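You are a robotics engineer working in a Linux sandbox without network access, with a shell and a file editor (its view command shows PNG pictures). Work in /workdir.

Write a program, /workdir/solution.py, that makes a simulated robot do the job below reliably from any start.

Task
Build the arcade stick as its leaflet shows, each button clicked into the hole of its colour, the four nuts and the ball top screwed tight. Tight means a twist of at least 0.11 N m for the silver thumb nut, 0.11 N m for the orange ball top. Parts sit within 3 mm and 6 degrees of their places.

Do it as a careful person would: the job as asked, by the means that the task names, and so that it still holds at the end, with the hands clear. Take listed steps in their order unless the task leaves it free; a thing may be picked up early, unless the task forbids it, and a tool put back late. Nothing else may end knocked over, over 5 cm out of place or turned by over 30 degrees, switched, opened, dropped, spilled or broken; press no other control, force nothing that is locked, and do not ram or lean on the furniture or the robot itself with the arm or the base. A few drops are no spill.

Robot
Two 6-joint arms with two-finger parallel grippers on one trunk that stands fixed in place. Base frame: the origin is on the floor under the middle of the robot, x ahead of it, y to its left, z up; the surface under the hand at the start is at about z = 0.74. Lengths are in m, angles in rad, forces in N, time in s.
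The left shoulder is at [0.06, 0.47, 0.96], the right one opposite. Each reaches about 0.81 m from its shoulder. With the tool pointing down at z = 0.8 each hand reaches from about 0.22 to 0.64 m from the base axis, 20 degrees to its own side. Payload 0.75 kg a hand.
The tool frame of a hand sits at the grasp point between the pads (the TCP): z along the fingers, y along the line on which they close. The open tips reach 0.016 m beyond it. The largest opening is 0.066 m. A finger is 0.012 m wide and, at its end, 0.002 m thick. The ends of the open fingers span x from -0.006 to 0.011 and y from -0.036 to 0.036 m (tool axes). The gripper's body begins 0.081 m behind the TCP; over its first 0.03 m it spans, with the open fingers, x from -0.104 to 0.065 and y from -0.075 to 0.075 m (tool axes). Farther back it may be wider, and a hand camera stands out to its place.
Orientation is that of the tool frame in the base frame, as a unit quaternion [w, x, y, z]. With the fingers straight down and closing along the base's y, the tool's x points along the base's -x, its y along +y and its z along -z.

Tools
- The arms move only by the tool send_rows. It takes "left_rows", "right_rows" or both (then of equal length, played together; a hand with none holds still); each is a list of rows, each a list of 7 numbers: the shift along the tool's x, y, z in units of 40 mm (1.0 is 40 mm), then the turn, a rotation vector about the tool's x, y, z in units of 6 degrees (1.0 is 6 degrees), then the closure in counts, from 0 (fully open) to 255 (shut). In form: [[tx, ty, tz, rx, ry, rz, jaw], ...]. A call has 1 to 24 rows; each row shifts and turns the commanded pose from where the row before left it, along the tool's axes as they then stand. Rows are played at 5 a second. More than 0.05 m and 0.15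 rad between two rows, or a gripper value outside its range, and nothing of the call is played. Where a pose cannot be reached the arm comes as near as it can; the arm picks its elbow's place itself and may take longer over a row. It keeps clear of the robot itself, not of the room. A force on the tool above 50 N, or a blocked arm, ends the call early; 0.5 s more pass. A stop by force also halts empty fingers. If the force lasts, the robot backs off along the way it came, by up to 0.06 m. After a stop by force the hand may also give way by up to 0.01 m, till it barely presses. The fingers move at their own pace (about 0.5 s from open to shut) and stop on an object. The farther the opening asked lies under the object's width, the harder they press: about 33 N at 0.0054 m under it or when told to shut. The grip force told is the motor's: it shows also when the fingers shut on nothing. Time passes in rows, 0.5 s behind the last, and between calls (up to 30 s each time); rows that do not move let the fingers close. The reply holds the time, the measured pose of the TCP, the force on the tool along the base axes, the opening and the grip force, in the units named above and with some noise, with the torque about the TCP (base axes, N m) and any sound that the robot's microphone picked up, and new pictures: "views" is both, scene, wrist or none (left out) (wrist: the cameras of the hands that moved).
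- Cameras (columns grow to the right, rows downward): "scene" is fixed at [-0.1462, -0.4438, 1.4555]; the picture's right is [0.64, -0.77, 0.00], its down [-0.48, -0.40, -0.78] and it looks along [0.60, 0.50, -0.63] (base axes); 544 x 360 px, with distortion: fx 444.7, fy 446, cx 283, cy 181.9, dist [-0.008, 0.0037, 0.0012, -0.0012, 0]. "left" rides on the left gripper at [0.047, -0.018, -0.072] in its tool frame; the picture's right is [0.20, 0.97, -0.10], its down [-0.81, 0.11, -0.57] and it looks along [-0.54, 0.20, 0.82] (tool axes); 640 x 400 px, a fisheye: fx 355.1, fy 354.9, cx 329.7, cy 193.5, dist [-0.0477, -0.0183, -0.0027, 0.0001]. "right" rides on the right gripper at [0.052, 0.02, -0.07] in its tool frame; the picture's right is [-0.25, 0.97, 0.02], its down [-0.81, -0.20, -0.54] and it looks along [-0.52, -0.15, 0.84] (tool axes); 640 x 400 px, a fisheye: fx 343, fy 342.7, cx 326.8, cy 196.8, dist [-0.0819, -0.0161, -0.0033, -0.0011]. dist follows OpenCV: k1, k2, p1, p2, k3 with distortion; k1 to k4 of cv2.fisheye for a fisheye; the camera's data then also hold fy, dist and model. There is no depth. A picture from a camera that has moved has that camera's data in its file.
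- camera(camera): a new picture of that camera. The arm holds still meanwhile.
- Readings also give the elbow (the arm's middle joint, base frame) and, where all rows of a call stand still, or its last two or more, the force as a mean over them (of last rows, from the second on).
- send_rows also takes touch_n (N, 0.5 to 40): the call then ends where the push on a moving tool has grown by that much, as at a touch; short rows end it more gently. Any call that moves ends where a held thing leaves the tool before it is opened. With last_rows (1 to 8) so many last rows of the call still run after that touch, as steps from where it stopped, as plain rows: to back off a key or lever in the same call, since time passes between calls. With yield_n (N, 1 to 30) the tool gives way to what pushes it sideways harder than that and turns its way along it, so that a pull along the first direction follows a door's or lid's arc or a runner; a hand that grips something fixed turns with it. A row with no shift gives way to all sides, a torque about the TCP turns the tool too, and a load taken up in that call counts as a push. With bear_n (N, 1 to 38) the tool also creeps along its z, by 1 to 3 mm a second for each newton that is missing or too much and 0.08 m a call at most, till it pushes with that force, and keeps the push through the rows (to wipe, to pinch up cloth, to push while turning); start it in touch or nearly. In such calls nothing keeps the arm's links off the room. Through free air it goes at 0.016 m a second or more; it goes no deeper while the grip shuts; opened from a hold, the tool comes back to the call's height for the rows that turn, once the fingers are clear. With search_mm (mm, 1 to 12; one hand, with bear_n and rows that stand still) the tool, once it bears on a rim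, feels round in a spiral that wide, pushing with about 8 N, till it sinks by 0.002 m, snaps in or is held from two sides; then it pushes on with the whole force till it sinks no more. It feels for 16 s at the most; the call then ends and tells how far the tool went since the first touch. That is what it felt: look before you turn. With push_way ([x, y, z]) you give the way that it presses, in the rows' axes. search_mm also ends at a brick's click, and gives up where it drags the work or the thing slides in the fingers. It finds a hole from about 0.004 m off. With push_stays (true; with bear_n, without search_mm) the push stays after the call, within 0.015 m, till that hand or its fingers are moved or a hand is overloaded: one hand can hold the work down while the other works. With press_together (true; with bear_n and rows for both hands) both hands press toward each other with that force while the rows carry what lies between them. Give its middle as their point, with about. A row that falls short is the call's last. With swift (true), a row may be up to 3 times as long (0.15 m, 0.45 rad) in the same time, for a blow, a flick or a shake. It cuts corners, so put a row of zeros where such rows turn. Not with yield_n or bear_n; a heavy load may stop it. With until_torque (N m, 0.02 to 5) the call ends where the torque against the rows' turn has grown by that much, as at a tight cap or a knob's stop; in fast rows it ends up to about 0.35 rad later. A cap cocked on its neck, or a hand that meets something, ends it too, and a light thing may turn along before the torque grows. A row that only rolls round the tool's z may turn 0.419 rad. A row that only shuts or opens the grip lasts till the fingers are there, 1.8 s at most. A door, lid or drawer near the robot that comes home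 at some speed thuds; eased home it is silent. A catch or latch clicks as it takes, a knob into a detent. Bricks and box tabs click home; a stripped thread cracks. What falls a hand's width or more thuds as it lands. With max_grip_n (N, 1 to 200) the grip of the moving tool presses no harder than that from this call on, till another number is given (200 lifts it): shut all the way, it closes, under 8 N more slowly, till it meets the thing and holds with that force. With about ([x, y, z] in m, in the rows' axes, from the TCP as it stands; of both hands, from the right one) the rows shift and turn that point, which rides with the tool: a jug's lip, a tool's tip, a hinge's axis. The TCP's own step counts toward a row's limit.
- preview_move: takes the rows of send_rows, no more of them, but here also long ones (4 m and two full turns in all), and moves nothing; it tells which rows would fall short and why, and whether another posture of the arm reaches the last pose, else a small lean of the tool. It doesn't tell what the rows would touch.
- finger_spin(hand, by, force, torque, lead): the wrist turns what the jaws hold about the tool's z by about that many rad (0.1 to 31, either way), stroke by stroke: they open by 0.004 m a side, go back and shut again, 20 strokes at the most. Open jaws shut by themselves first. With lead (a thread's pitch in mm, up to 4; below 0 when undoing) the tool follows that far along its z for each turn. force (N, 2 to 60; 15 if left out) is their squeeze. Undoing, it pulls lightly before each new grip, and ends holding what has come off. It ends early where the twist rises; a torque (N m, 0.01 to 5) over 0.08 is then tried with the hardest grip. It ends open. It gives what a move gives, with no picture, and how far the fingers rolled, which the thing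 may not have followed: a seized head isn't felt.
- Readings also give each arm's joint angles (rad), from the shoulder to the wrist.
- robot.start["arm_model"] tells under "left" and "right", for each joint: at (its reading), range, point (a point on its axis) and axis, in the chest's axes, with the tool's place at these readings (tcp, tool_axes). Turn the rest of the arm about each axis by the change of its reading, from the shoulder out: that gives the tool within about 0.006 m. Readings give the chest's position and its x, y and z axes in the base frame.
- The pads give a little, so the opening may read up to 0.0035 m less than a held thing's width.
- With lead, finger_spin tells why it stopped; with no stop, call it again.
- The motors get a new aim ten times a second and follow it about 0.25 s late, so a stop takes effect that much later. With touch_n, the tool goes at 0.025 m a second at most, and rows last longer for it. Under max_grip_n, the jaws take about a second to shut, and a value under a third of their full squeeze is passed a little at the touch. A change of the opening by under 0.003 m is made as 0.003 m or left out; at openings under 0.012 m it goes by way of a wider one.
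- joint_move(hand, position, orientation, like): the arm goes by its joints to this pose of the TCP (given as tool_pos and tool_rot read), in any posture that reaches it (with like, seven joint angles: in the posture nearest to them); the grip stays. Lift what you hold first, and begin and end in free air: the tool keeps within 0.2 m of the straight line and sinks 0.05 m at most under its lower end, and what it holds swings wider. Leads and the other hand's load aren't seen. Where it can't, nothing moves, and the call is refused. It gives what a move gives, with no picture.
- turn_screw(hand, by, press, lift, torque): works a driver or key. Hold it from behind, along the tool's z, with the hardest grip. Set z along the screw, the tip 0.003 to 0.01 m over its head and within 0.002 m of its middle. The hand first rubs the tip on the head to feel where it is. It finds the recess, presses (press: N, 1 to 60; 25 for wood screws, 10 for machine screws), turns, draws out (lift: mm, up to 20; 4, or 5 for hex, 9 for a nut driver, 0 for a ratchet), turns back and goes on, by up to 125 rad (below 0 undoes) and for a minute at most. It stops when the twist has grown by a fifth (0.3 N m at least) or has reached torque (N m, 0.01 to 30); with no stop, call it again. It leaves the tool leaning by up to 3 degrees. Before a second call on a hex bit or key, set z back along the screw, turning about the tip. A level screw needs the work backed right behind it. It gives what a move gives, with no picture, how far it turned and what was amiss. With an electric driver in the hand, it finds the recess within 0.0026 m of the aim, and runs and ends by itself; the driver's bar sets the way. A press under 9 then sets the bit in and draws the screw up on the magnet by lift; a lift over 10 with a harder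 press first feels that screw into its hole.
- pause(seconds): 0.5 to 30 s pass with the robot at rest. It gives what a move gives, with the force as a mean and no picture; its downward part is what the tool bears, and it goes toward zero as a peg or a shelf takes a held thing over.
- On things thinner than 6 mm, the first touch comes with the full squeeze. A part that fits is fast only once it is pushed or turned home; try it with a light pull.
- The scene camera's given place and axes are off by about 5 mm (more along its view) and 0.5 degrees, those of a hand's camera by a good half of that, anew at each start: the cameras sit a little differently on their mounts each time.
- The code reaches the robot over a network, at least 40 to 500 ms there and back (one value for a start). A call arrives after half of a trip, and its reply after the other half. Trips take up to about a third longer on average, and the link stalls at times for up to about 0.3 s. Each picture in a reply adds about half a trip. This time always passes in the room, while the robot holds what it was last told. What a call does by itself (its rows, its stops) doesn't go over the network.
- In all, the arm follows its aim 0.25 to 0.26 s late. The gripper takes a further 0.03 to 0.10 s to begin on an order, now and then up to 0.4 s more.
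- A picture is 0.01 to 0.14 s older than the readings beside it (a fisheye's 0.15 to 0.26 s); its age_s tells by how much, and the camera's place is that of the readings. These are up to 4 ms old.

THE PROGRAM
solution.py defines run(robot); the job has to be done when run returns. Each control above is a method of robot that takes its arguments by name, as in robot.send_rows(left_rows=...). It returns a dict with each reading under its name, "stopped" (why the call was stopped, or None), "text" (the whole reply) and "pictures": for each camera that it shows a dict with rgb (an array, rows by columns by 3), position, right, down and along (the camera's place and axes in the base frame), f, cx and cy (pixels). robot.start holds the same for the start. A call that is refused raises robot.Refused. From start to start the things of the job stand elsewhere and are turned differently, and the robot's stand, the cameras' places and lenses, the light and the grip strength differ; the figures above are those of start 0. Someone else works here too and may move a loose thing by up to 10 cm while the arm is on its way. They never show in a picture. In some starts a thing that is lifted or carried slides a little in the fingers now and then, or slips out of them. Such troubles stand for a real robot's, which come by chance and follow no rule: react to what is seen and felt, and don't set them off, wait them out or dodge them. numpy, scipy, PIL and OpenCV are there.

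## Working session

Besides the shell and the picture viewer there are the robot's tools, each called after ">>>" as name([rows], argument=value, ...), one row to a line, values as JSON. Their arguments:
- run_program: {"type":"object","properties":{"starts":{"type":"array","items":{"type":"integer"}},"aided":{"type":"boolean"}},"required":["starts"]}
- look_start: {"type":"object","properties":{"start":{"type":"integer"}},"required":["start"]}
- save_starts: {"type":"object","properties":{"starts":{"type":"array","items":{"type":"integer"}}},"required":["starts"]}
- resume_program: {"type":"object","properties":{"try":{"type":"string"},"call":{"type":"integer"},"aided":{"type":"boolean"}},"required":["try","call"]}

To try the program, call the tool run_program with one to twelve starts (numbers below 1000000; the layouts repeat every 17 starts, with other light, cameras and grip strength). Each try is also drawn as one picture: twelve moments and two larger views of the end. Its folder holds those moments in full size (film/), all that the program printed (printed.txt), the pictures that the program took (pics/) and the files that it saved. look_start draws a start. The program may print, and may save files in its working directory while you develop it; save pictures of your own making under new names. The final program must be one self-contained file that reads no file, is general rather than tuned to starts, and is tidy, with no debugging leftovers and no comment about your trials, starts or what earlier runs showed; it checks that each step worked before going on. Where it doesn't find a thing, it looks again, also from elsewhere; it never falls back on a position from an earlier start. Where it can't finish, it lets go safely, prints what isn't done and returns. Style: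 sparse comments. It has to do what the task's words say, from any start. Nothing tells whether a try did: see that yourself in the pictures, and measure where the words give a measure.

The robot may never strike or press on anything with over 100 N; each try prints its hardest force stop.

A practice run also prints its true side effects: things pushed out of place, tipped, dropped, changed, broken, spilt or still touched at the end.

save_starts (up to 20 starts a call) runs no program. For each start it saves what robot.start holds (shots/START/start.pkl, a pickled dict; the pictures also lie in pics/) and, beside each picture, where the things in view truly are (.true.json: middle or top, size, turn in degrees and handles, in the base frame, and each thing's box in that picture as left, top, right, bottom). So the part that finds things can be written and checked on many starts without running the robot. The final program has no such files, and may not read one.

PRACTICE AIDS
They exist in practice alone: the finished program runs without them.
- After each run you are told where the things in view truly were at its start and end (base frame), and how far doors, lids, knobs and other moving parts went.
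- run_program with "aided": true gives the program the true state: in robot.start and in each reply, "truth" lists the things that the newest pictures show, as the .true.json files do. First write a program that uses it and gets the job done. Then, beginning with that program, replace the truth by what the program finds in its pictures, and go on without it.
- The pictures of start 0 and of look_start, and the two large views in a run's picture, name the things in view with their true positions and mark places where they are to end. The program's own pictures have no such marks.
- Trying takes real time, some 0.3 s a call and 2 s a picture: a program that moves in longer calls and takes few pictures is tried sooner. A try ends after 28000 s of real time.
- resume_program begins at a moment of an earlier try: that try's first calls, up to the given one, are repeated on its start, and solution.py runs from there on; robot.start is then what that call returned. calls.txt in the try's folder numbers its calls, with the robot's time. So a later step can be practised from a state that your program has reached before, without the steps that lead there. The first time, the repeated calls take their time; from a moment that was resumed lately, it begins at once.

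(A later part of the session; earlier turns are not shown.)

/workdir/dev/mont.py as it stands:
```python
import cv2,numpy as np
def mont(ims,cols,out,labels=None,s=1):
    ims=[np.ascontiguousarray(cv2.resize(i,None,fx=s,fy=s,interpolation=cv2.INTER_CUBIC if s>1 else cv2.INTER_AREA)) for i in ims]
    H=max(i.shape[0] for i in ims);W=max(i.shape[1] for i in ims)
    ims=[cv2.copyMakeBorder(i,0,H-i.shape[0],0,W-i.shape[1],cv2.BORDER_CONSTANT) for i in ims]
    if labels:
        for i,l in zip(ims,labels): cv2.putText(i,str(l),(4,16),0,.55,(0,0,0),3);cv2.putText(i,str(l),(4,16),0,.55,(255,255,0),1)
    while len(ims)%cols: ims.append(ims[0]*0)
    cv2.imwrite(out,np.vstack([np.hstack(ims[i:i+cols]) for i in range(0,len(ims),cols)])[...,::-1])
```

```bash
cd /workdir && cat src/h_arm.py src/i_plan.py
```

```text
WIDEST, PICTURE_AGE = 0.066, 0.35
SAG = vec(0, -18, -8, 0, 0, 0) * 1e-3
FRICTION = vec(5.5, 13, 8, 2.5, 3, 6) * 1e-3
STIFFNESS = vec(43, 265, 227, 10.4, 60, 10.4)


class Trouble(Exception):
    """A step did not work out and has to be looked at again."""


class Astray(Trouble):
    """A thing is not where it was believed to be."""


# A picture that shows too little can also make a fit break down.
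SETBACKS = (Trouble, ValueError, IndexError, cv2.error)


class Arm(Linkage):
    """Moves one arm by true poses, aiming beyond them by what its soft joints are learnt to lag."""

    def __init__(self, robot, side):
        super().__init__(robot.start, side)
        self.robot, self.jaw, self.drags = robot, WIDEST, []
        self.load = self.hold = self.grasp = self.origin = self.last_view = self.fitted = None
        self.read(robot.start)
        self.lag = np.c_[SAG, FRICTION]
        self.lag_doubt = np.tile(np.diag([4e-3, 1e-3]) ** 2, (6, 1, 1))
        self.aim, self.in_step = self.q + SAG, False

    def read(self, reply):
        self.q, self.opening = self.inverse(self.told_tool(reply)), reply[self.side + "_width"]

    @property
    def tool(self):
        return self.forward(self.q + self.offsets)

    @property
    def holding(self):
        return self.load is not None and self.opening > 3 * MM

    def call(self, control, **arguments):
        try:
            reply = getattr(self.robot, control)(**arguments)
        except self.robot.Refused as refusal:
            self.lose_step()
            raise Trouble(f"the {self.side} arm refused: {refusal}") from None
        self.read(reply)
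        if self.fitted is not None:
            self.fitted.clicked |= any(sound in reply["text"].partition("heard")[2] for sound in ("snap", "click"))
        return reply

    def send(self, rows, **options):
        closure = int(np.clip(round(255 * (1 - self.jaw / WIDEST)), 0, 255))
        return self.call("send_rows", **{self.side + "_rows": [[*map(float, row), closure] for row in rows]}, **options)

    def lose_step(self):
        self.aim, self.in_step = self.q + self.lag[:, 0], False
        self.lag_doubt[:, 0, 0] += 0.01 ** 2

    def jump(self, goal):
        """Goes there by the joints, after which the robot's own aim is known again."""
        aim = self.inverse(goal) - self.offsets + SAG
        pose = self.forward(aim)
        self.call("joint_move", hand=self.side, position=pose.p.tolist(),
                  orientation=np.roll(Rotation.from_matrix(pose.R).as_quat(), 1).tolist(),
                  like=np.insert(aim * self.signs, 2, 0).tolist())
        self.aim, self.in_step, self.lag[:, 0] = aim, True, SAG

    def course(self, start, goal, pace):
        """Joint angles that take the tool along a straight line while the wrist's joints turn evenly."""
        ends = [self.inverse(pose) for pose in (start, goal)]
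        count = int(max(norm(goal.p - start.p), 0.3 * abs(ends[1] - ends[0]).max()) / pace) + 1
        course = np.linspace(*ends, count + 1)[1:]
        for q, point in zip(course, np.linspace(start.p, goal.p, count + 1)[1:-1]):
            for free in (3, 3, 2, 2):
                tool, frames = self.frames(q)
                levers = np.cross(frames[:free, 1], tool.p - frames[:free, 0])
                q[:free] += np.linalg.lstsq(levers.T, point - tool.p, rcond=0.02)[0]
                q[2] = max(q[2], STRAIGHTEST)
        return course - self.offsets

    def rows_to(self, aim, swift):
        aim = np.clip(aim, JOINT_LOW - JOINT_SPARE, JOINT_HIGH + JOINT_SPARE)
        step = self.forward(self.aim).inv @ self.forward(aim)
        count = int(max(norm(step.p) / 0.048, norm(turn_of(step.R)) / (0.43 if swift else 0.145))) + 1
        poses = [self.forward(q) for q in np.linspace(self.aim, aim, count + 1)]
        self.aim = aim
        steps = [a.inv @ b for a, b in zip(poses, poses[1:])]
        return [np.r_[step.p / 0.04, turn_of(step.R) / (6 * DEG)] for step in steps]

    def give(self, q, force):
        """How far the joints yield when the fingertips push with this force."""
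        tool, frames = self.frames(q + self.offsets)
        return (np.cross(tool(FINGERTIP) - frames[:, 0], force) * frames[:, 1]).sum(1) / STIFFNESS

    def play(self, aims, jaw=None, **options):
        """Sends joint aims as rows, after setting the jaw if one is given."""
        rows = [row for aim in aims for row in self.rows_to(aim, "swift" in options)]
        if jaw is not None:
            self.jaw, rows = jaw, [np.zeros(6)] + rows
        for start in range(0, len(rows), 24):
            reply = self.send(rows[start:start + 24], **options)
            if reply["stopped"] or "short" in reply["text"]:
                self.lose_step()
                raise Trouble(f"the {self.side} arm: {reply['stopped'] or 'out of reach'}")
            if self.load is not None and not self.holding:
                raise Trouble(f"the {self.load.name} slipped out of the fingers")
        return reply

    def rub(self, goal, width):
        """While the arm bears down, the wrist alone sweeps the fingertips over a small square about the goal."""
        tool, frames = self.frames(self.q + self.offsets)
        levers = np.cross(frames[3:5, 1], tool(FINGERTIP) - frames[3:5, 0])[:, :2]
        middle = self.aim.copy()
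        middle[3:5] = self.q[3:5] + self.lag[3:5, 0] + np.linalg.solve(levers.T, (goal(FINGERTIP) - tool(FINGERTIP))[:2])
        slow = np.r_[-1, np.linspace(-1, 1, 20), -0.3, 0]
        fast = np.r_[0, np.resize([1, 1, -1, -1], 20), 0, 0]
        sweep = np.c_[slow, fast] * (width / norm(levers) + self.lag[3:5, 1])
        return self.play([middle + np.r_[0, 0, 0, turns, 0] for turns in sweep])

    def move(self, *goals, pace=0.04, free=True, push=0.0, **options):
        course = [q for a, b in zip((self.tool,) + goals, goals) for q in self.course(a, b, pace)]
        before, turning, way, aims = self.q, self.q, np.zeros(6), []
        for q in course:
            moved = abs(q - turning) > 6e-4
            way, turning = np.where(moved, np.sign(q - turning), way), np.where(moved, q, turning)
            aims.append(q + self.lag[:, 0] + way * self.lag[:, 1])
        aims.insert(-1, aims[-1] - 0.5 * way * self.lag[:, 1])
        aims += [aims[-1] + self.give(course[-1], -UP * force) for force in np.linspace(0, push, int(push / 4 + 1.9))[1:]]
        reply = self.play(aims, **options)
        if free:
            self.learn_lag(course[-1] - self.q, way, abs(course[-1] - before)[:5].max())
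        return reply

    def reach(self, goal, tolerance, tries=4):
        """Comes down on the goal until it is met or something is in the way; from one side the friction repeats itself."""
        lag = self.lag.copy()
        for attempt in range(tries):
            if norm((self.tool(FINGERTIP) - goal(FINGERTIP)) / (tolerance, tolerance, 1.5 * MM)) < 1:
                break
            self.move(goal + 3 * MM * UP, goal, pace=0.01)
            if (self.tool.p - goal.p)[2] > (4 if attempt else 9) * MM:
                self.lag = lag
                break

    def learn_lag(self, shortfall, way, travel):
        self.lag_doubt[:, 0, 0] += (8e-4 + 0.02 * min(travel, 0.3)) ** 2
        self.lag_doubt[:, 1, 1] += 1.5e-4 ** 2
        effect = np.c_[np.ones(6), way]
        spread = np.einsum("jab,jb->ja", self.lag_doubt, effect)
        gain = spread / ((spread * effect).sum(1) + (2e-3 + 0.02 * min(travel, 0.1)) ** 2)[:, None] * abs(way)[:, None]
        self.lag += gain * np.clip(shortfall, -0.015, 0.015)[:, None]
        self.lag[:, 1] = np.clip(self.lag[:, 1], 0.4 * FRICTION, 2 * FRICTION)
        self.lag_doubt -= gain[:, :, None] * spread[:, None, :]

    def grip(self, opening, **options):
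        self.jaw = opening
        return self.send([np.zeros(6)], **options)

    def gaze(self, R, point, distance, aside=0.0):
        """The tool's pose, turned by R, that shows the point in the free band above the fingertips."""
        return Pose(point - R @ self.mount(distance * unit(vec(aside, -0.41, 1))), R)

    def look(self):
        time.sleep(PICTURE_AGE)
        view = self.view(self.robot.camera(camera=self.side)["pictures"][self.side], self.opening)
        view.mask_fingers()
        self.q, self.last_view = view.joints, view
        return view

    def outlook(self):
        """A view in the tool's frame, to tell what the fingers and the load would hide."""
        view = copy.copy(self.last_view)
        view.tool, view.pose, view.opening = Pose(), self.mount, max(self.jaw, self.opening)
        view.mask_fingers()
        return view.without([self.hold(solid) for solid in self.load.shape.solids] if self.load else [], 3)


def hand_pose(point, yaw, lean=0.0):
    """Fingers down, the camera looking along yaw, the tips leaning that way by lean."""
    return Pose(point, turn(UP * yaw) @ turn(EY * (np.pi - lean)))


LEANS = np.array([0, 8, 16, 24, 32, 40, 46, 52, 58, 64, -12, -24, -36, -46, -56]) * DEG
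SYMMETRY = {"board": 2, "lever": 4, "panel": 1}
RELAY_COST, STROKE_STEP = 2.5, 6 * DEG
CASE_PIECES = ([box((a[0], 0.97 * b[0]), (a[1], 0.97 * b[1]), (RIM,)) for a, b in sides((-125, 125), (-80, 80), 0)]
               + [ring(3, STUD_TOP, stud, 6) for stud in STUDS] + [box((-125, 125), (-80, 80), (FLOOR,))])


class Grip:
    """A way to hold a part: where the pads meet it (mm), how wide it is there and how the hand stands to it."""

    def __init__(self, size, point, width, yaw, lean, pad, spare=7, cost=0.0, final=True):
        self.point, self.width, self.lean, self.cost, self.final = vec(*point) * size, width * size, lean, cost, final
        self.opening = min(self.width + 2 * spare * MM, WIDEST)
        self.pad = vec(pad[0], 0, pad[1]) * MM
        self.tool = hand_pose(self.point, yaw, lean) @ Pose(-self.pad)


def hole_grips(size):
    """Grips on the panel with each finger in a hole; the nearer to its middle, the better."""
    holes = [vec(*place, PLATE / 2) for _, place in HOLES[:6]]
    return [Grip(size, (a + b) / 2, norm(a - b) - 28.5, heading(a - b) + np.pi / 2, lean, (3, 10), cost=norm(a + b) / 30)
            for a, b in itertools.permutations(holes, 2) for lean in LEANS if norm(a - b) < 78 and norm(a + b) < 50]


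def grips_of(kind, size, toppled=False):
    if kind == "panel":
        return hole_grips(size)
    if kind == "board":
        return ([Grip(size, (0, 0, 8 + 2.5 * abs(np.sin(lean))), 30, yaw, lean, (3, 13.5)) for yaw in (0, np.pi) for lean in LEANS]
                + [Grip(size, (0, y, 8), 44, np.pi / 2, lean, (3, 13.5), 5, 0.7, False)
                   for y in (-11.5, 11.5) for lean in LEANS])
    if kind == "lever":
        return ([Grip(size, (0, 0, 23), 52, 0, lean, (3, 12)) for lean in LEANS]
                + [Grip(size, (0, 0, 62), 9, yaw * DEG, lean, (2, 8), 10, 2) for yaw in range(0, 90, 15) for lean in LEANS])
    height, width, pad = {"nut": (10, 19, (3, 11.5)), "ball": (17, 34.2, (2, 9)), "sleeve": (24, 13, (3, 12.5)),
                          "washer": (1, 36, (3, 13)), "white": (21.2, 27, (3, 12))}.get(kind, (21.2, 33, (3, 12)))
    grips = [Grip(size, (0, 0, height), width, 0, lean, pad) for lean in LEANS]
    if kind in SCREWED:
        grips[0] = Grip(size, (0, 0, height), width, 0, 0, (0, pad[1]))
    if toppled:
        grips += [Grip(size, (0, 0, height), width, 0, lean * DEG, pad, final=False) for lean in (-88, -70, 76, 88)]
    if toppled and kind in BUTTONS:
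        grips += [Grip(size, (0, 0, 10), width - 5.2, 0, lean * DEG, pad, final=False) for lean in range(108, 253, 9)]
    return grips


@functools.lru_cache(64)
def hand_points(opening):
    """Points on the hand in the tool frame, each with the radius that it stands for."""
    solids = finger_solids(opening)
    shares = vec(0, 0.1, 0.2, 0.35, 0.5, 0.75, 1)[:, None, None]
    tips = np.vstack([np.vstack(solid[:4] + shares * (solid[4:] - solid[:4])) for solid in solids[:2]])
    rail, camera = box((-13, 13), np.linspace(-64, 64, 7), (-86,)), box((34, 52), (-16, 0, 16), (-81,))
    wrist = box((-24, 22), (-18, 18), (-115, -140, -165, -190, -210))
    body = np.vstack([rail, camera, wrist, box((-50, -72, -94), (-11, 11), (-114,))]) * MM
    fingers = np.vstack([tips, *solids[2:]])
    return np.vstack([fingers, body]), np.r_[np.zeros(len(fingers)), np.full(len(body), 18 * MM)]


class Room:
    """The things as upright prisms, for keeping the hand and its load clear of them."""

    def __init__(self, world, handled=None):
        self.world, prisms = world, []
        for thing in world.things:
            solids = [] if thing is handled else thing.solids
            if thing is world.case:
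                solids = [thing.pose(solid * world.size) for solid in CASE_PIECES]
            normals = turn(UP * thing.squared.yaw)[:2] @ ring(1, 0, count=12).T
            prisms += [(normals, (solid[:, :2] @ normals).max(0), solid[:, 2].max()) for solid in solids]
        self.normals, self.offsets, self.tops = (np.array(column) for column in zip(*prisms))

    def gaps(self, points, radii):
        near = ((points[0, :2] @ self.normals - self.offsets).max(1) < 0.25) & (self.tops > points[:, 2].min() - 0.03)
        beside = (self.normals[near].transpose(2, 0, 1) @ points[:, :2].T - self.offsets[near].T[..., None]).max(0)
        gaps = np.maximum(beside - radii, points[:, 2] - radii - self.tops[near, None]).min(0, initial=1)
        (behind, _, high), (ahead, _, over) = self.world.backdrop.inv(points).T, (points - PEDESTAL_EDGE).T
        leaflet, pedestal, bench = 0.2 * high - behind + 0.01, np.maximum(ahead - 0.2 * over, over), high + (radii == 0)
        return np.minimum(gaps, np.min([leaflet, pedestal, bench], axis=0) - radii)

    def crowding(self, tool, opening, above=-1.0):
        """A cost for how close things come to those parts of the hand that are so far above the fingertips."""
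        points, radii = hand_points(opening)
        points = tool(points)
        gap = self.gaps(points, radii)[points[:, 2] > tool(FINGERTIP)[2] + above].min()
        missed = sum((miss.R[:, 1] @ tool.R[:, 1]) ** 4 for miss in self.world.misses if norm(miss.p - tool.p) < 0.015)
        return np.inf if gap < 0 else 4 * np.exp(-gap / (3 * MM)) + 2 * missed

    def clear(self, arm, poses, margin):
        points, radii = hand_points(arm.jaw if arm.load is None else arm.opening)
        if arm.load is not None:
            corners = np.vstack(arm.load.shape.solids)
            spans = [np.linspace(low, high, 2 + int((high - low) / 0.02)) for low, high in zip(corners.min(0), corners.max(0))]
            load = arm.hold(box(*spans))
            points, radii = np.vstack([points, load]), np.r_[radii, np.zeros(len(load))]
        return all(self.gaps(pose(points), radii).min() > margin for pose in poses)


def strain(arm, tools):
    """How awkward poses are for an arm; infinite where they are out of reach."""
    spare = LONGEST - np.maximum(arm.stretch(tools), arm.stretch(tools + 0.04 * UP))
    margins = arm.margins(tools)
    cost = ((np.pi - tools.tilt) ** 2 * 3 + np.exp(-spare.clip(0) / 0.012) + 0.1 * (np.pi - margins[..., 5])
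            + np.exp(-margins.clip(0) / vec(0.03, 0.03, 0.03, 0.25, 0.25, 0.25)).sum(-1))
    return np.where((spare > 3 * MM) & (margins.min(-1) > 0), cost, np.inf)


def ways(room, arms, kind, pose, grips):
    """For each arm and grip that can hold the part at this pose: the cost, and the pose turned to suit."""
    lying, middle = np.sin(pose.tilt) > 0.5, room.world.shapes[kind].middle
    count = SYMMETRY.get(kind, 2 if lying else 24)
    turns = pose.R @ np.array([turn(EY * flip) @ turn(UP * 2 * np.pi * k / count) for k in range(count)
                               for flip in ((0, np.pi) if lying and kind in REVERSIBLE else (0,))])
    places, found = pose(middle) - turns @ middle, {}
    for arm, grip in itertools.product(arms, grips):
        costs = strain(arm, Pose(places + turns @ grip.tool.p, turns @ grip.tool.R)) + grip.cost
        best = (np.inf, None)
        for k in np.argsort(costs):
            if costs[k] + 0.1 < best[0]:
                turned = Pose(places[k], turns[k])
                best = min(best, (costs[k] + room.crowding(turned @ grip.tool, grip.opening), turned), key=first)
        if best[1] is not None:
            found[arm, grip] = best
    return found


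class Leg:
    """One arm takes a part from a start to an end with one grip; onward is the cost of the legs that follow."""

    def __init__(self, starts, ends, onward=0.0):
        self.cost, self.final = np.inf, not onward
        for key, (cost, start) in starts.items():
            if key in ends and cost + ends[key][0] + onward < self.cost:
                (self.arm, self.grip), self.start, self.end = key, start, ends[key][1]
                self.cost = cost + ends[key][0] + onward


def plan_leg(world, arms, thing, goal):
    """The first leg of the cheapest way to the goal, which may lead over bare spots of the mat."""
    room, kind, detour = Room(world, thing), thing.kind, RELAY_COST * (2 if thing.kind == "ball" else 1)
    grips = grips_of(kind, world.size, thing.toppled)
    starts = ways(room, arms, kind, thing.squared, grips)
    ends = ways(room, arms, kind, goal, [grip for grip in grips if grip.final])
    best = Leg(starts, ends)
    if thing is world.panel or not starts or not ends:
        return best
    giver, taker = (min(found, key=lambda key: found[key][0]) for found in (starts, ends))
    if best.cost <= starts[giver][0] + ends[taker][0] + detour:
        return best
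    stops = [ways(room, arms, kind, spot, grips) for spot in world.bare_spots(thing, [giver[0], taker[0]])]
    onward = np.array([detour + Leg(stop, ends).cost for stop in stops])
    between = np.array([[detour + Leg(stop, other).cost for other in stops] for stop in stops])
    for _ in range(min(len(stops), 2)):
        onward = np.minimum(onward, (between + onward).min(1))
    return min([best] + [Leg(starts, stop, rest) for stop, rest in zip(stops, onward)], key=lambda leg: leg.cost)


def plan_strokes(world, arms, thing):
    """The arm and grip that turn a part farthest at a stroke, the part's heading at its start, and its sweep."""
    room, place, options = Room(world, thing), world.case.pose(thing.seat.p), []
    yaws = -STROKE_STEP * np.arange(round(2 * np.pi / STROKE_STEP))
    turns = np.array([turn(UP * yaw) for yaw in yaws])
    for arm, grip in itertools.product(arms, grips_of(thing.kind, world.size)):
        tools = Pose(place + turns @ grip.tool.p, turns @ grip.tool.R)
        joints = arm.inverse(tools)
        good = np.isfinite(strain(arm, tools)) & (arm.stretch(tools) < LONGEST - 8 * MM)
        good[good] = [room.crowding(Pose(p, R), grip.opening, 0.01) < 1 for p, R in zip(tools.p[good], tools.R[good])]
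        linked = good & np.roll(good, -1) & (abs(np.roll(joints, -1, 0) - joints).max(1) < 3 * STROKE_STEP)
        for run, in ndimage.find_objects(ndimage.label(np.tile(linked, 2))[0]):
            sweep = (run.stop - run.start) * STROKE_STEP
            options.append((1 / sweep + 0.6 * grip.lean ** 2, (arm, grip, -run.start * STROKE_STEP, sweep)))
    if not options:
        raise Trouble(f"no hand can turn the {thing.kind}")
    return min(options, key=first)[1]


def plan_press(world, arms, thing, handy):
    """The arm and pose that bear on a button most nearly upright; the wrist is stiff only in the arm's own plane."""
    room, top, options = Room(world, thing), thing.pose(2 * thing.shape.middle), []
    for arm, lean in itertools.product(arms, LEANS[LEANS >= 0]):
        pose = hand_pose(top, heading(top - arm.shoulder), lean) @ Pose(-FINGERTIP - EX * 5 * MM * np.sign(lean))
        options.append((strain(arm, pose) + room.crowding(pose, 0) + 0.7 * (arm is not handy), (arm, pose)))
    return min(options, key=first)[1]
```

```bash
cd /workdir && cat src/a_base.py src/c_view.py src/e_parts.py
```

```text
"""Assembles the arcade stick in the order of its leaflet, guided by the two hand cameras."""
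import copy
import functools
import itertools
import time

import cv2
import numpy as np
from scipy import ndimage
from scipy.spatial.transform import Rotation

MM = 1e-3
DEG = np.pi / 180
EX, EY, UP = np.eye(3)
FLAT = EX + EY


def vec(*values):
    return np.array(values, float)


def first(items):
    return items[0]


def norm(v):
    return np.linalg.norm(v, axis=-1)


def unit(v):
    return v / (norm(v)[..., None] + 1e-12)


def turn(v):
    return cv2.Rodrigues(np.asarray(v, float))[0]


def turn_of(matrix):
    return Rotation.from_matrix(matrix).as_rotvec()


def turn_onto(a, b):
    axis = np.cross(a, b)
    return turn(unit(axis) * np.arctan2(norm(axis), a @ b))


def wrap(angle, period=2 * np.pi):
    return (angle + period / 2) % period - period / 2


def heading(v):
    return np.arctan2(v[..., 1], v[..., 0])


class Pose:
    def __init__(self, p=(0, 0, 0), R=None):
        self.p = np.array(p, float)
        self.R = np.eye(3) if R is None else R

    def __call__(self, points):
        return np.asarray(points) @ self.R.T + self.p

    def __matmul__(self, other):
        return Pose(self(other.p), self.R @ other.R)

    def __add__(self, shift):
        return Pose(self.p + shift, self.R)

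    def __sub__(self, shift):
        return Pose(self.p - shift, self.R)

    @property
    def inv(self):
        return Pose(-self.p @ self.R, self.R.T)

    @property
    def axis(self):
        return self.R[..., 2]

    @property
    def yaw(self):
        return heading(self.R[:, 0])

    @property
    def tilt(self):
        return np.arccos(np.clip(self.R[..., 2, 2], -1, 1))

    def turned(self, R, about=None):
        about = self.p if about is None else about
        return Pose(about + R @ (self.p - about), R @ self.R)

    def toward(self, other, share):
        return Pose(self.p + share * (other.p - self.p), turn(share * turn_of(other.R @ self.R.T)) @ self.R)


def flat_pose(p, yaw=0.0):
    return Pose(p, turn(UP * yaw))


class View:
    """A hand camera's picture with the best estimate of where it was taken."""

    def __init__(self, picture, arm, joints):
        self.rgb = cv2.GaussianBlur(np.float32(picture["rgb"] * arm.gain) ** GAMMA, (0, 0), 0.7) ** (1 / GAMMA)
        self.focal = vec(picture["f"], picture["fy"])
        self.centre = vec(picture["cx"], picture["cy"])
        self.dist = np.r_[np.asarray(picture["dist"])[3::-1], 1.0]
        self.arm, self.joints, self.play = arm, joints, np.zeros(6)
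        self.pose = self.tool = self.opening = None
        self.free, self.floor = np.ones(self.rgb.shape[:2], np.uint8), 0.0

    def project(self, points):
        c = (np.asarray(points) - self.pose.p) @ self.pose.R
        r = np.hypot(c[..., 0], c[..., 1]) + 1e-12
        angle = np.arctan2(r, c[..., 2])
        bent = np.where(angle < LENS_LIMIT, angle * np.polyval(self.dist, angle ** 2), angle + 1)
        return c[..., :2] * (bent / r)[..., None] * self.focal + self.centre

    def ray(self, pixels):
        d = (np.asarray(pixels) - self.centre) / self.focal
        table = np.linspace(0, 1.25, 250)
        angle = np.interp(norm(d), table * np.polyval(self.dist, table ** 2), table)[..., None]
        return np.concatenate([unit(d) * np.sin(angle), np.cos(angle)], -1) @ self.pose.R.T

    def at_height(self, pixels, z):
        d = self.ray(pixels)
        return self.pose.p + d * ((z - self.pose.p[2]) / np.minimum(d[..., 2:], -1e-3))

    def cover(self, solids, grow=0):
        """Which pixels these convex solids cover."""
        mask = np.zeros(self.rgb.shape[:2], np.uint8)
        for solid in solids:
            c = (solid - self.pose.p) @ turn_onto(UP, unit(solid.mean(0) - self.pose.p))
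            flat = (c[:, :2] / np.maximum(c[:, 2:], 1e-3)).astype(np.float32)
            corner = solid[cv2.convexHull(flat, returnPoints=False).ravel()]
            share = np.linspace(0, 1, 12 if len(corner) < 12 else 2)[:, None]
            rim = corner[:, None] + share * (np.roll(corner, -1, 0) - corner)[:, None]
            cv2.fillPoly(mask, [(self.project(rim.reshape(-1, 3)) * 8).astype(np.int32)], 1, shift=3)
        return cv2.dilate(mask, np.ones((2 * grow + 1,) * 2)) > 0

    def without(self, solids, grow=1, below=0.0):
        view = copy.copy(self)
        view.free, view.floor = self.free * ~self.cover(solids, grow), max(self.floor, below)
        return view

    def mask_fingers(self):
        rows, columns = np.indices(self.rgb.shape[:2])
        radius = np.hypot(columns - self.centre[0], rows - self.centre[1])
        fingers = self.cover([self.tool(solid) for solid in finger_solids(self.opening)], 1)
        self.free = ((radius < 0.47 * self.rgb.shape[1]) & ~fingers).astype(np.uint8)

    def sample(self, points):
        return self.pixels(self.project(points))

    def pixels(self, uv):
        uv = np.float32(uv)
        return (cv2.remap(self.rgb, uv, None, cv2.INTER_LINEAR, borderMode=cv2.BORDER_REPLICATE),
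                cv2.remap(self.free, uv, None, cv2.INTER_NEAREST) > 0)

    def edges(self, shape, pose):
        edges = shape.edges(pose.inv(self.pose.p))
        heights = pose(edges[0])[:, 2]
        return [part[heights >= min(self.floor, heights.max())] for part in edges]

    def agreement(self, shape, pose, shifts, width):
        """How many of the shape's edge points show an edge, for each shift of its pose."""
        eye, middle = self.pose.p, pose(shape.middle)
        local, tangent, contrast = (part[::2] for part in self.edges(shape, pose))
        across = unit(np.cross(pose(local) - eye, tangent @ pose.R.T)) * width
        slide = (self.project(middle + shifts) - self.project(middle))[:, None]
        (inner, free), (outer, also) = (self.pixels(self.project(pose(local) + way * across) + slide) for way in (-1, 1))
        change = outer - inner
        strength = np.where(contrast.any(1), (change * contrast).sum(-1), norm(change) / 1.7).clip(0)
        return np.where(free & also, strength / (strength + 25), 0.25).mean(1)

    def marks(self, shape, pose, reach):
        """Finds the shape's edges within reach pixels; each is a plane through the camera."""
        eye = self.pose.p
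        local, tangent, contrast = self.edges(shape, pose)
        points, tangent = pose(local), tangent @ pose.R.T
        pixel = norm(points - eye)[:, None] / self.focal[0]
        across = unit(np.cross(points - eye, tangent)) * pixel
        along = unit(np.cross(across, points - eye)) * pixel
        steps = np.arange(-reach - 2, reach + 2.01, 0.5)
        line = points[:, None] + across[:, None] * steps[:, None]
        profile, free = self.sample(line)
        profile = (profile + self.sample(line + 1.3 * along[:, None])[0]
                   + self.sample(line - 1.3 * along[:, None])[0]) / 3
        free = ndimage.minimum_filter1d(free, 7, axis=1)[:, 2:-2]
        steps = steps[2:-2]
        strength = shape.strength(profile, contrast) * free
        peak = np.zeros(strength.shape, bool)
        peak[:, 1:-1] = ((strength[:, 1:-1] >= strength[:, :-2]) & (strength[:, 1:-1] > strength[:, 2:])
                         & free[:, :-2] & free[:, 2:])
        best = np.argmax(strength * peak * np.exp(-0.5 * (steps / reach) ** 2), 1).clip(1, len(steps) - 2)
        index = np.arange(len(best))
        height = (strength * peak)[index, best]
        # The lens blurs light, not pixel values, so the edge's exact place is taken from linear brightness.
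        way = np.where(contrast.any(1)[:, None], contrast, profile[index, best + 4] - profile[index, best])
        light = (profile ** GAMMA * way[:, None]).sum(-1)
        rise = light[:, 4:] - light[:, :-4]
        best = np.argmax(rise * (abs(np.arange(len(steps)) - best[:, None]) <= 2), 1).clip(1, len(steps) - 2)
        low, top, high = (rise[index, best + k] for k in (-1, 0, 1))
        offset = steps[best] + 0.25 * np.clip((high - low) / np.maximum(2 * top - low - high, 1e-6), -1, 1)
        seen = free[:, len(steps) // 2]
        weight = np.minimum(height / np.clip(4 + 0.2 * profile[index, best + 2].mean(-1), 10, 20), 1)
        found = seen & (weight > 0.3)
        normal = unit(np.cross(points + across * offset[:, None] - eye, tangent)) @ self.pose.R
        return Marks(self, local[found], normal[found], weight[found], seen.sum(), len(seen))


class Marks:
    def __init__(self, view, local, normal, weight, seen, total):
        self.view, self.local, self.normal, self.weight = view, local, normal, weight
        self.seen, self.total = seen, total

    def residual(self, pose):
        """Edge errors in pixels, the edge points and the errors' gradients at them."""
        points = pose(self.local)
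        sight = points - self.view.pose.p
        slope = self.normal @ self.view.pose.R.T * (self.view.focal[0] / norm(sight))[:, None]
        return (slope * sight).sum(1), points, slope


class Fit:
    """Moves a shape until its edges lie on those of the pictures; slack bounds each shift and turn."""

    def __init__(self, views, shape, pose, slack, reaches=(10, 6, 3, 2), frame=None):
        frame = Pose(pose(shape.middle)) if frame is None else frame
        pivot, axes = pose.inv(frame.p), frame.R
        # After the pose come the edges' swell and, among several pictures, each one's own small shift.
        prior = 1 / np.r_[slack, 0.15, [(0.6 if len(views) > 1 else 0.001) * MM] * 3 * len(views)] ** 2
        moved = np.zeros(len(prior))
        self.pose, self.support, self.share, self.marks = pose, 0.0, 0.0, []
        for reach in reaches:
            marks = [view.marks(shape, pose, reach) for view in views]
            sure = np.concatenate([[]] + [m.weight for m in marks])
            if len(sure) < 6:
                return
            source = np.repeat(np.eye(len(views)), [len(m.weight) for m in marks], axis=0)
            for _ in range(4):
                error, points, slope = (np.concatenate(x) for x in zip(*(m.residual(pose) for m in marks)))
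                J = np.c_[slope @ axes, np.cross(points - pose(pivot), slope) @ axes, np.ones(len(error)),
                          (source[:, :, None] * slope[:, None]).reshape(len(error), -1)]
                error += J[:, 6:] @ moved[6:]
                weight = sure / (1 + (error / (0.3 * reach)) ** 2) * 6 / (1 + len(sure) / 100)
                H = (J.T * weight) @ J + np.diag(prior)
                step = -np.linalg.solve(H, (J.T * weight) @ error + prior * moved)
                moved += step
                pose = pose.turned(turn(axes @ step[3:6]), pose(pivot)) + axes @ step[:3]
        seen = sum(m.seen for m in marks)
        self.pose, self.marks = pose, marks
        self.support = float((sure * np.exp(-(error + J @ step) ** 2)).sum() / seen)
        self.share = seen / sum(m.total for m in marks)
        self.doubt = np.sqrt(np.diag(np.linalg.inv(H)))[:6]


def scan(views, shape, poses, shifts, width):
    """Each pose at its best shift, the most promising first."""
    scores = [sum(view.agreement(shape, pose, shifts, width) for view in views) for pose in poses]
    ranked = sorted(zip(scores, poses), key=lambda item: -item[0].max())
    return [pose + shifts[score.argmax()] for score, pose in ranked]


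# Sizes in mm at full scale. The case's x runs from the lever to the buttons, its y toward the white button.
RIM, FLOOR, FEET, PLATE, STUD_TOP, MAT = 43, 3, 2, 3, 56.5, 8
SEAT, PINS, PIN_BED = (-72, 0), (36, 0), 8
STUDS = [(x, y) for y in (-65, 65) for x in (-110, 110)]
HOLES = ([(colour, (x, y - row)) for colour, x, y in (("red", -20, 10), ("yellow", 16, 22), ("green", 52, 22),
                                                      ("blue", 88, 18)) for row in (0, 38)] + [("white", (34, 60))])
COLLAR_TOP, SHOULDER, SHAFT_TOP = 38.5, 73, 83
PARTS = {"board": 1, "lever": 1, "ball": 1, "red": 2, "yellow": 2, "green": 2, "blue": 2,
         "washer": 1, "white": 1, "sleeve": 1, "nut": 4}
BUTTONS = ("red", "yellow", "green", "blue", "white")
SCREWED, REVERSIBLE = ("nut", "ball"), ("nut", "sleeve")
TINTS = {"red": vec(1, -0.6, -0.4), "yellow": vec(0.6, 0.4, -1.4), "green": vec(-0.7, 1, -0.6),
         "blue": vec(-0.5, -0.5, 1), "ball": vec(1, -0.2, -0.8)}
RING_CHANNEL = {"red": EX, "yellow": EX, "green": vec(-0.4, 1, 0), "blue": vec(-0.2, 0, 1), "white": DARKER}


def case_shape(size):
    inside = wall_edges((-122.4, 122.4), (-77.4, 77.4), (FLOOR, RIM), 10, -1)
    lines = [wall_edges((-125, 125), (-80, 80), (0, RIM), 14), inside[inside[:, 0, 2] < RIM / 2]]
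    lines += [square_edges((x - 4, x + 4), (-14, 14), PIN_BED, LIGHTER, 3.4) for x in (PINS[0] - 33, PINS[0] + 33)]
    for rib in (vec(26.6, 28.4), vec(-28.4, -26.6)):
        for xs, ys in ((SEAT[0] + rib, (-18, 18)), (SEAT[0] + vec(-18, 18), rib)):
            walls = wall_edges(xs, ys, (FLOOR, 13), 6)
            lines += [walls[walls[:, 0, 2] < 8], square_edges(xs, ys, 13, LIGHTER, 6)]
    return Shape(size, [box((-125, 125), (-80, 80), (0, RIM))], lines, vec(-1.5, 1.5, 0), 90, well=(125, 80, RIM))


def panel_shape(size):
    lines = [straight_edge(a, b, -UP, 24) for a, b in list(sides((-125, 125), (-38, 80), PLATE))[1:]]
    lines += [straight_edge((125, y - 9.6, PLATE), (-125, y + 9.6, PLATE), EX, 24) for y in (-47.85, -54.45)]
    lines += [round_edge(12, PLATE, vec(-0.3, 0.3, 0.7), SEAT), round_edge(28.1, PLATE, EX, SEAT, 48)]
    lines += [round_edge(3, PLATE, DARKER, stud, 12) for stud in STUDS[2:]]
    for colour, place in HOLES:
        lines.append(round_edge(12 if colour == "white" else 15, PLATE, RING_CHANNEL[colour], place, 20))
        if colour != "white":
            lines.append(round_edge(17.8, PLATE, UP if colour in ("red", "yellow") else EX, place, 20))
    return Shape(size, [box((-125, 125), (-80, 80), (0, PLATE))], lines)


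def board_shape(size):
    plugs = ((8, 15), (-15, -8))
    lines = [round_edge(2.5, 1.6, EX, (x, 0), 16) for x in (-33, 33)]
    for ys in plugs:
        lines += [square_edges((-22, 22), ys, 11.5, LIGHTER, 3.4)]
        lines += [straight_edge(a, b, vec(0.6, -1, 0), int(norm(b - a) / 3.4), unit(np.cross(b - a, UP)))
                  for a, b in sides((-22, 22), ys, 1.6)]
    blocks = [box((-22, 22), ys, (1.6, 11.5)) for ys in plugs]
    return Shape(size, [box((-40, 40), (-18, 18), (0, 1.6))] + blocks, lines, OTHER, blinds=blocks)


def lever_shape(size):
    solids = [box((-26, 26), (-26, 26), (0, 33.5)), lathe((4.5, 33.5), (4.5, SHOULDER)),
              lathe((3, SHOULDER), (3, SHAFT_TOP))]
    return Shape(size, solids, [round_edge(9, COLLAR_TOP, LIGHTER, count=12), wall_edges((-26, 26), (-26, 26), (0, 33), 5),
                                square_edges((-26, 26), (-26, 26), 33.5, OTHER, 2.5)])


def button_shape(size, radius, tint):
    solids = [lathe((radius, 20.3), (radius, 21.6), (radius - 1.2, 23)), lathe((radius - 2.6, 0), (radius - 2.6, 20.3)),
              lathe((radius - 4.5, 23), (radius - 4.5, 26), (radius / 3, 28))]
    return Shape(size, solids, outline=OTHER, tint=tint)


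def tube_shape(size, radius, height, bore, outline, rim=None):
    lines = []
    for z, facing in ((height, UP), (0, -UP)):
        lines.append(round_edge(bore, z, DARKER if height > bore else OTHER, count=20, facing=facing))
        if rim is not None:
            lines.append(round_edge(radius, z, rim, count=40, facing=facing))
    return Shape(size, [lathe((radius, 0), (radius, height))], lines, outline)


def part_shapes(scale):
    size = scale * MM
    sphere = lathe(*[(17.1 * np.sin(a), 17 - 17.1 * np.cos(a)) for a in np.linspace(0.1, 3.1, 20)])
    shapes = {colour: button_shape(size, 13.5 if colour == "white" else 16.5, TINTS.get(colour)) for colour, _ in HOLES}
    return dict(shapes, case=case_shape(size), panel=panel_shape(size), board=board_shape(size),
                lever=lever_shape(size), ball=Shape(size, [sphere], outline=OTHER, tint=TINTS["ball"]),
                sleeve=tube_shape(size, 6.5, 32, 5, DARKER), washer=tube_shape(size, 18, 2, 7.5, OTHER),
                nut=tube_shape(size, 9.3, 14, 2.6, OTHER, OTHER))


class Thing:
    def __init__(self, kind, pose, shapes):
        self.kind, self.pose, self.shapes = kind, pose, shapes
        self.name = kind + " button" * (kind in BUTTONS)
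        self.seat, self.turned, self.pressed, self.clicked = None, 0.0, 0, False

    @property
    def shape(self):
        return self.shapes[self.kind]

    @property
    def solids(self):
        return [self.pose(solid) for solid in self.shape.solids]

    @property
    def middle(self):
        return self.pose(self.shape.middle)

    @property
    def toppled(self):
        return self.pose.tilt > 0.5

    @property
    def squared(self):
        """The pose stood plumb or, for a part on its side, rolled until its y is level."""
        if np.sin(self.pose.tilt) < 0.5:
            plumb, pivot = (-UP, 0.7) if self.toppled else (UP, 1.5)
            return self.pose.turned(turn_onto(self.pose.axis, plumb), self.pose(pivot * self.shape.middle))
        across, level = self.pose.R[:, 1], unit(np.cross(UP, self.pose.axis))
        return self.pose.turned(turn_onto(across, level if level @ across > 0 else -level))
```

```bash
cd /workdir && cat dev/ed.py dev/harness.py dev/full.py dev/lib.py mk.py
```

```text
import glob,re
def path(k): return glob.glob(f'/workdir/src/{k}_*.py')[0] if len(k)==1 else '/workdir/'+k
def sub(k,a,b,n=1):
    p=path(k); s=open(p).read(); assert s.count(a)>=1,('missing',a); assert n==0 or s.count(a)==n,('many',a,s.count(a)); open(p,'w').write(s.replace(a,b))
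def span(s,name):
    m=list(re.finditer(r'^( *)(@.*\n *)?(def|class) '+name+r'\b',s,re.M)); assert len(m)==1,(name,len(m)); m=m[0]
    e=re.compile(r'\n+ {0,%d}\S'%len(m.group(1))).search(s,m.end())
    return m.start(),(e.start()+1 if e else len(s))
def put(k,name,text):
    "replace a def/class by text"
    p=path(k); s=open(p).read(); a,b=span(s,name); text=text.strip('\n')
    open(p,'w').write(s[:a]+text+'\n'+s[b:] if text else s[:a].rstrip('\n')+'\n'+s[b:])
def after(k,name,text):
    p=path(k); s=open(p).read(); a,b=span(s,name); text=text.strip('\n')
    open(p,'w').write(s[:b]+('\n' if text[0]==' ' else '\n\n')+text+'\n'+s[b:])


import pickle, time, sys
np.set_printoptions(precision=2, suppress=True, linewidth=200)
class Tap:
    def __init__(s, robot):
        s.robot, s.start, s.Refused, s.n = robot, robot.start, robot.Refused, 0
        s.f = open('calls.pkl', 'wb'); s.dump('start', {}, robot.start); s.last = robot.start
    def dump(s, name, kw, r):
        r = dict(r); r['pictures'] = {k: dict(p, rgb=cv2.imencode('.png', np.asarray(p['rgb']), [16, 1])[1]) for k, p in (r.get('pictures') or {}).items()}
        pickle.dump((name, kw, r), s.f); s.f.flush()
    def __getattr__(s, name):
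        if name.startswith('__'): raise AttributeError(name)
        def f(**kw):
            s.n += 1
            try: r = getattr(s.robot, name)(**kw)
            except s.Refused as e: s.dump(name, kw, {'refused': str(e)}); raise
            s.dump(name, kw, r)
            if 'clock' in r: s.last = r
            if name != 'camera' and extra(r) not in ('', 'Done.'): log('      >>', name, extra(r)[:400])
            return r
        return f
    def __reduce__(s): return (dict, ())
def extra(r):
    return ' | '.join(l for l in r['text'].split('\n') if not l.startswith(('clock', 'left_', 'right_', 'chest', 'stops so far', 'hardest press', 'left joints', 'right joints')))
TAP = None; NOTE = [0]; T0 = time.time()
def log(*a):
    a = [round(float(x), 3) if isinstance(x, (float, np.floating)) else x for x in a]
    with open('log.txt', 'a') as f: print(f"{TAP.n}@{TAP.last['clock']:.0f}", *a, file=f)
def note(tag, view, thing, fit, *more):
    NOTE[0] += 1; s = 2
    im = cv2.resize(view.rgb.clip(0, 255).astype(np.uint8), None, fx=s, fy=s, interpolation=cv2.INTER_CUBIC)
    cs, _ = cv2.findContours(cv2.resize(view.free, None, fx=s, fy=s, interpolation=0), cv2.RETR_LIST, cv2.CHAIN_APPROX_SIMPLE); cv2.drawContours(im, cs, -1, (120, 120, 255), 1)
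    for u in (view.project(fit.pose(thing.shape.edges(fit.pose.inv(view.pose.p))[0])) + .5) * s - .5: cv2.circle(im, tuple((u * 16).astype(int).tolist()), 28, (255, 0, 255), -1, cv2.LINE_AA, 4)
    cv2.putText(im, f'{NOTE[0]} {tag} {thing.kind} {fit.support:.2f}', (10, 40), 0, 1.2, (255, 255, 0), 2)
    with open('notes.pkl', 'ab') as f: pickle.dump((NOTE[0], TAP.n, tag, thing.kind, (thing.pose.p, thing.pose.R), (fit.pose.p, fit.pose.R), (view.pose.p, view.pose.R), np.packbits(view.free)), f)
    cv2.imwrite(f'n{NOTE[0]:03d}.jpg', im[..., ::-1], [1, 80])
    log(f'   #{NOTE[0]}', tag, thing.kind, f'{fit.support:.2f}/{fit.share:.2f}', (fit.pose(thing.shape.middle) - thing.middle) / MM, (turn_of(fit.pose.R @ thing.pose.R.T) / DEG).round(1), *more)
def begin(robot, state=None):
    global TAP
    TAP = Tap(robot)
    if state is None: return Job(TAP)
    import base64, zlib
    TAP.n, NOTE[0], job = Unp(io.BytesIO(zlib.decompress(base64.b64decode(state)))).load()
    for a in job.arms: a.robot = TAP
    job.world.resize(1)
    return job
import io
class Pk(pickle.Pickler):
    def persistent_id(s, o): return o.__name__ if isinstance(o, type) and o.__module__ == Pose.__module__ else None
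class Unp(pickle.Unpickler):
    def persistent_load(s, n): return globals()[n]
def setback(job, e):
    import traceback
    log('SETBACK', e if isinstance(e, Trouble) else traceback.format_exc())
def checkpoint(job):
    for a in job.arms: a.last_view = copy.copy(a.last_view); a.last_view.rgb = np.zeros_like(a.last_view.rgb)
    with open(f'state{TAP.n}.pkl', 'wb') as f: Pk(f).dump((TAP.n, NOTE[0], job))
    log('CHECKPOINT', round(time.time() - T0))
STATE = None
def get(job, t, p, rest=0):
    W = job.world; seat = Pose(vec(*p) * W.size)
    for a in job.arms:
        if a.load is t:
            n = SYMMETRY.get(t.kind, 24); y = (W.case.pose.inv @ t.pose).yaw
            return a, getattr(job, 'seat', flat_pose(seat.p, y - wrap(y, 2 * np.pi / n)))
    a, job.seat = job.fetch(t, seat + rest * W.size * UP); job.seat = job.seat - rest * W.size * UP; checkpoint(job); return a, job.seat
def tr(name,z=.765):
    if 'truth' not in TAP.last: return ''
    r=TAP.camera(camera='scene'); return [(t['centre'],t['yaw'],t['tilt'],t['foot_top_z'][0]) for t in r['truth'] if any(n in t['name'] for n in name.split()) and t['centre'][2]>z]
def run(robot):
    import traceback
    job=begin(robot,STATE)
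    try: job.build()
    except Trouble as e: log('GIVING UP',e)
    except Exception: log('CRASH',traceback.format_exc()); return
    job.retire(); log('END',[s.kind for st in job.stages for s in st if not s.done],round(time.time()-T0))
import glob,pickle,os,sys,time
DEBUG=True
_d=os.path.dirname(os.path.abspath(__file__))
for _f in sorted(glob.glob(_d+'/../src/[a-y]_*.py')): exec(compile(open(_f).read(),_f,'exec'))
from mont import mont
np.set_printoptions(precision=2,suppress=True,linewidth=200)
def q2R(q): return Rotation.from_quat([q[1],q[2],q[3],q[0]]).as_matrix()
def told(p): return Pose(p['position'],Rotation.from_matrix(np.array([p['right'],p['down'],p['along']]).T).as_matrix())
def draw(v,items,s=2,crop=None):
    im=cv2.resize(v.rgb.clip(0,255).astype(np.uint8),None,fx=s,fy=s,interpolation=cv2.INTER_CUBIC)
    cs,_=cv2.findContours(cv2.resize(v.free,None,fx=s,fy=s,interpolation=0),cv2.RETR_LIST,cv2.CHAIN_APPROX_SIMPLE); cv2.drawContours(im,cs,-1,(120,120,255),1)
    for sh,pose in items:
        X=sh if isinstance(sh,np.ndarray) else sh.edges(pose.inv(v.pose.p))[0]
        for u in (v.project(pose(X))+.5)*s-.5: cv2.circle(im,tuple((u*16).astype(int).tolist()),16,(255,0,255),-1,cv2.LINE_AA,4)
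    if crop is not None:
        c=(v.project(crop[0])*s).astype(int); h=int(crop[1]*s); im=cv2.getRectSubPix(im,(2*h,2*h),(float(c[0]),float(c[1])))
    return im
def survey(run,tags=None):
    S,L=pickle.load(open(glob.glob(f'/workdir/runs/{run}/log.pkl')[0],'rb')); V=[]; A={}
    for h in('right','left'):
        a=A[h]=Linkage(S,h); vs=[]
        for l in L:
            if l['h']==h and l['r']['pictures'] and l['r'][h+'_width']>.06: v=a.view(l['r']['pictures'][h],l['r'][h+'_width']); v.tag=l['tag']; vs.append(v)
        a.find_mount(vs)
        for v in vs: a.settle(v); v.mask_fingers()
        V+=vs
    return S,A,V
def calls(run):
    f=open(glob.glob(f'/workdir/runs/{run}*/calls.pkl')[0],'rb'); L=[]
    while True:
        try: L.append(pickle.load(f))
        except Exception: return L
def pic(p): return dict(p,rgb=cv2.imdecode(p['rgb'],1))
def note(tag,view,thing,fit,*more): print(tag,thing.kind,f'{fit.support:.2f}/{fit.share:.2f}',(fit.pose(thing.shape.middle)-thing.middle)/MM,(turn_of(fit.pose.R@thing.pose.R.T)/DEG).round(1),*more)
log=print
class Unp(pickle.Unpickler):
    def persistent_load(s,n): return globals()[n]
def state(run,n): return Unp(open(glob.glob(f'/workdir/runs/{run}*/state{n}.pkl')[0],'rb')).load()[2]
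def view_at(job,C,i,off=0):
    n,kw,r=C[i-off]; side=kw['camera']; a=job.arms[side=='right']
    w=[c[2][side+'_width'] for c in C[:i-off+1] if side+'_width' in c[2]][-1]
    v=a.view(pic(r['pictures'][side]),w); v.mask_fingers(); return v
def show(ims,n=2,f='a'):
    ims=list(ims)
    while len(ims)%n: ims.append(ims[0]*0)
    cv2.imwrite(f'/workdir/v/{f}.png',np.vstack([np.hstack(ims[i:i+n]) for i in range(0,len(ims),n)])[...,::-1])
def notes(run):
    f=open(glob.glob(f'/workdir/runs/{run}*/notes.pkl')[0],'rb'); L={}
    while True:
        try: x=pickle.load(f); L[x[0]]=x
        except Exception: return L
def noted(job,C,N,off=0):
    k,i,tag,kind,p0,p1,vp,free=N; v=view_at(job,C,i,off); v.free=np.unpackbits(free).reshape(v.free.shape); return v,kind,Pose(*p0),Pose(*p1)
def aims(C):
    "per call: side, aim, q, wrench"
    A={s:Arm(type('R',(),dict(start=dict(C[0][2],pictures={k:pic(p) for k,p in C[0][2]['pictures'].items()}))),s) for s in('left','right')}; P={}; out={}
    for i,(n,kw,r) in enumerate(C):
        if n=='joint_move': s=kw['hand']; P[s]=Pose(kw['position'],q2R(kw['orientation']))
        elif n=='send_rows':
            s='left' if 'left_rows' in kw else 'right'
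            for row in kw[s+'_rows']: P[s]=P[s]@Pose(np.array(row[:3])*.04,turn(np.array(row[3:6])*6*DEG))
        else: continue
        if 'refused' in r: continue
        a=A[s]; out[i]=(a,a.inverse(P[s]),a.inverse(a.told_tool(r)),np.r_[r[s+'_force'],r[s+'_moment']])
    return out
def tour_views(job,C,end):
    "views of the look-around that ended at call end"
    idx=[i for i in range(end-45,end+1) if C[i][0]=='camera'][-20:]
    return [view_at(job,C,i) for i in idx]
def last_state(run,n):
    job=state(run,max(s for s in(int(f.split('state')[1][:-4]) for f in glob.glob(f'/workdir/runs/{run}*/state*.pkl')) if s<=n)); job.world.resize(1); return job
import sys,glob,zlib,base64
s=''.join(open(f).read() for f in sorted(glob.glob('/workdir/src/[a-z]_*.py')))
if len(sys.argv)>1:
    s+=open('/workdir/dev/harness.py').read()+open(sys.argv[1]).read()+'\n'
    for a in sys.argv[2:]: s+=('STATE=%r'%base64.b64encode(zlib.compress(open(a,'rb').read())) if a.endswith('.pkl') else a)+'\n'
else: s=''.join(l for l in s.splitlines(True) if '# DEV' not in l)
compile(s,'solution.py','exec'); open('/workdir/solution.py','w').write(s)
```

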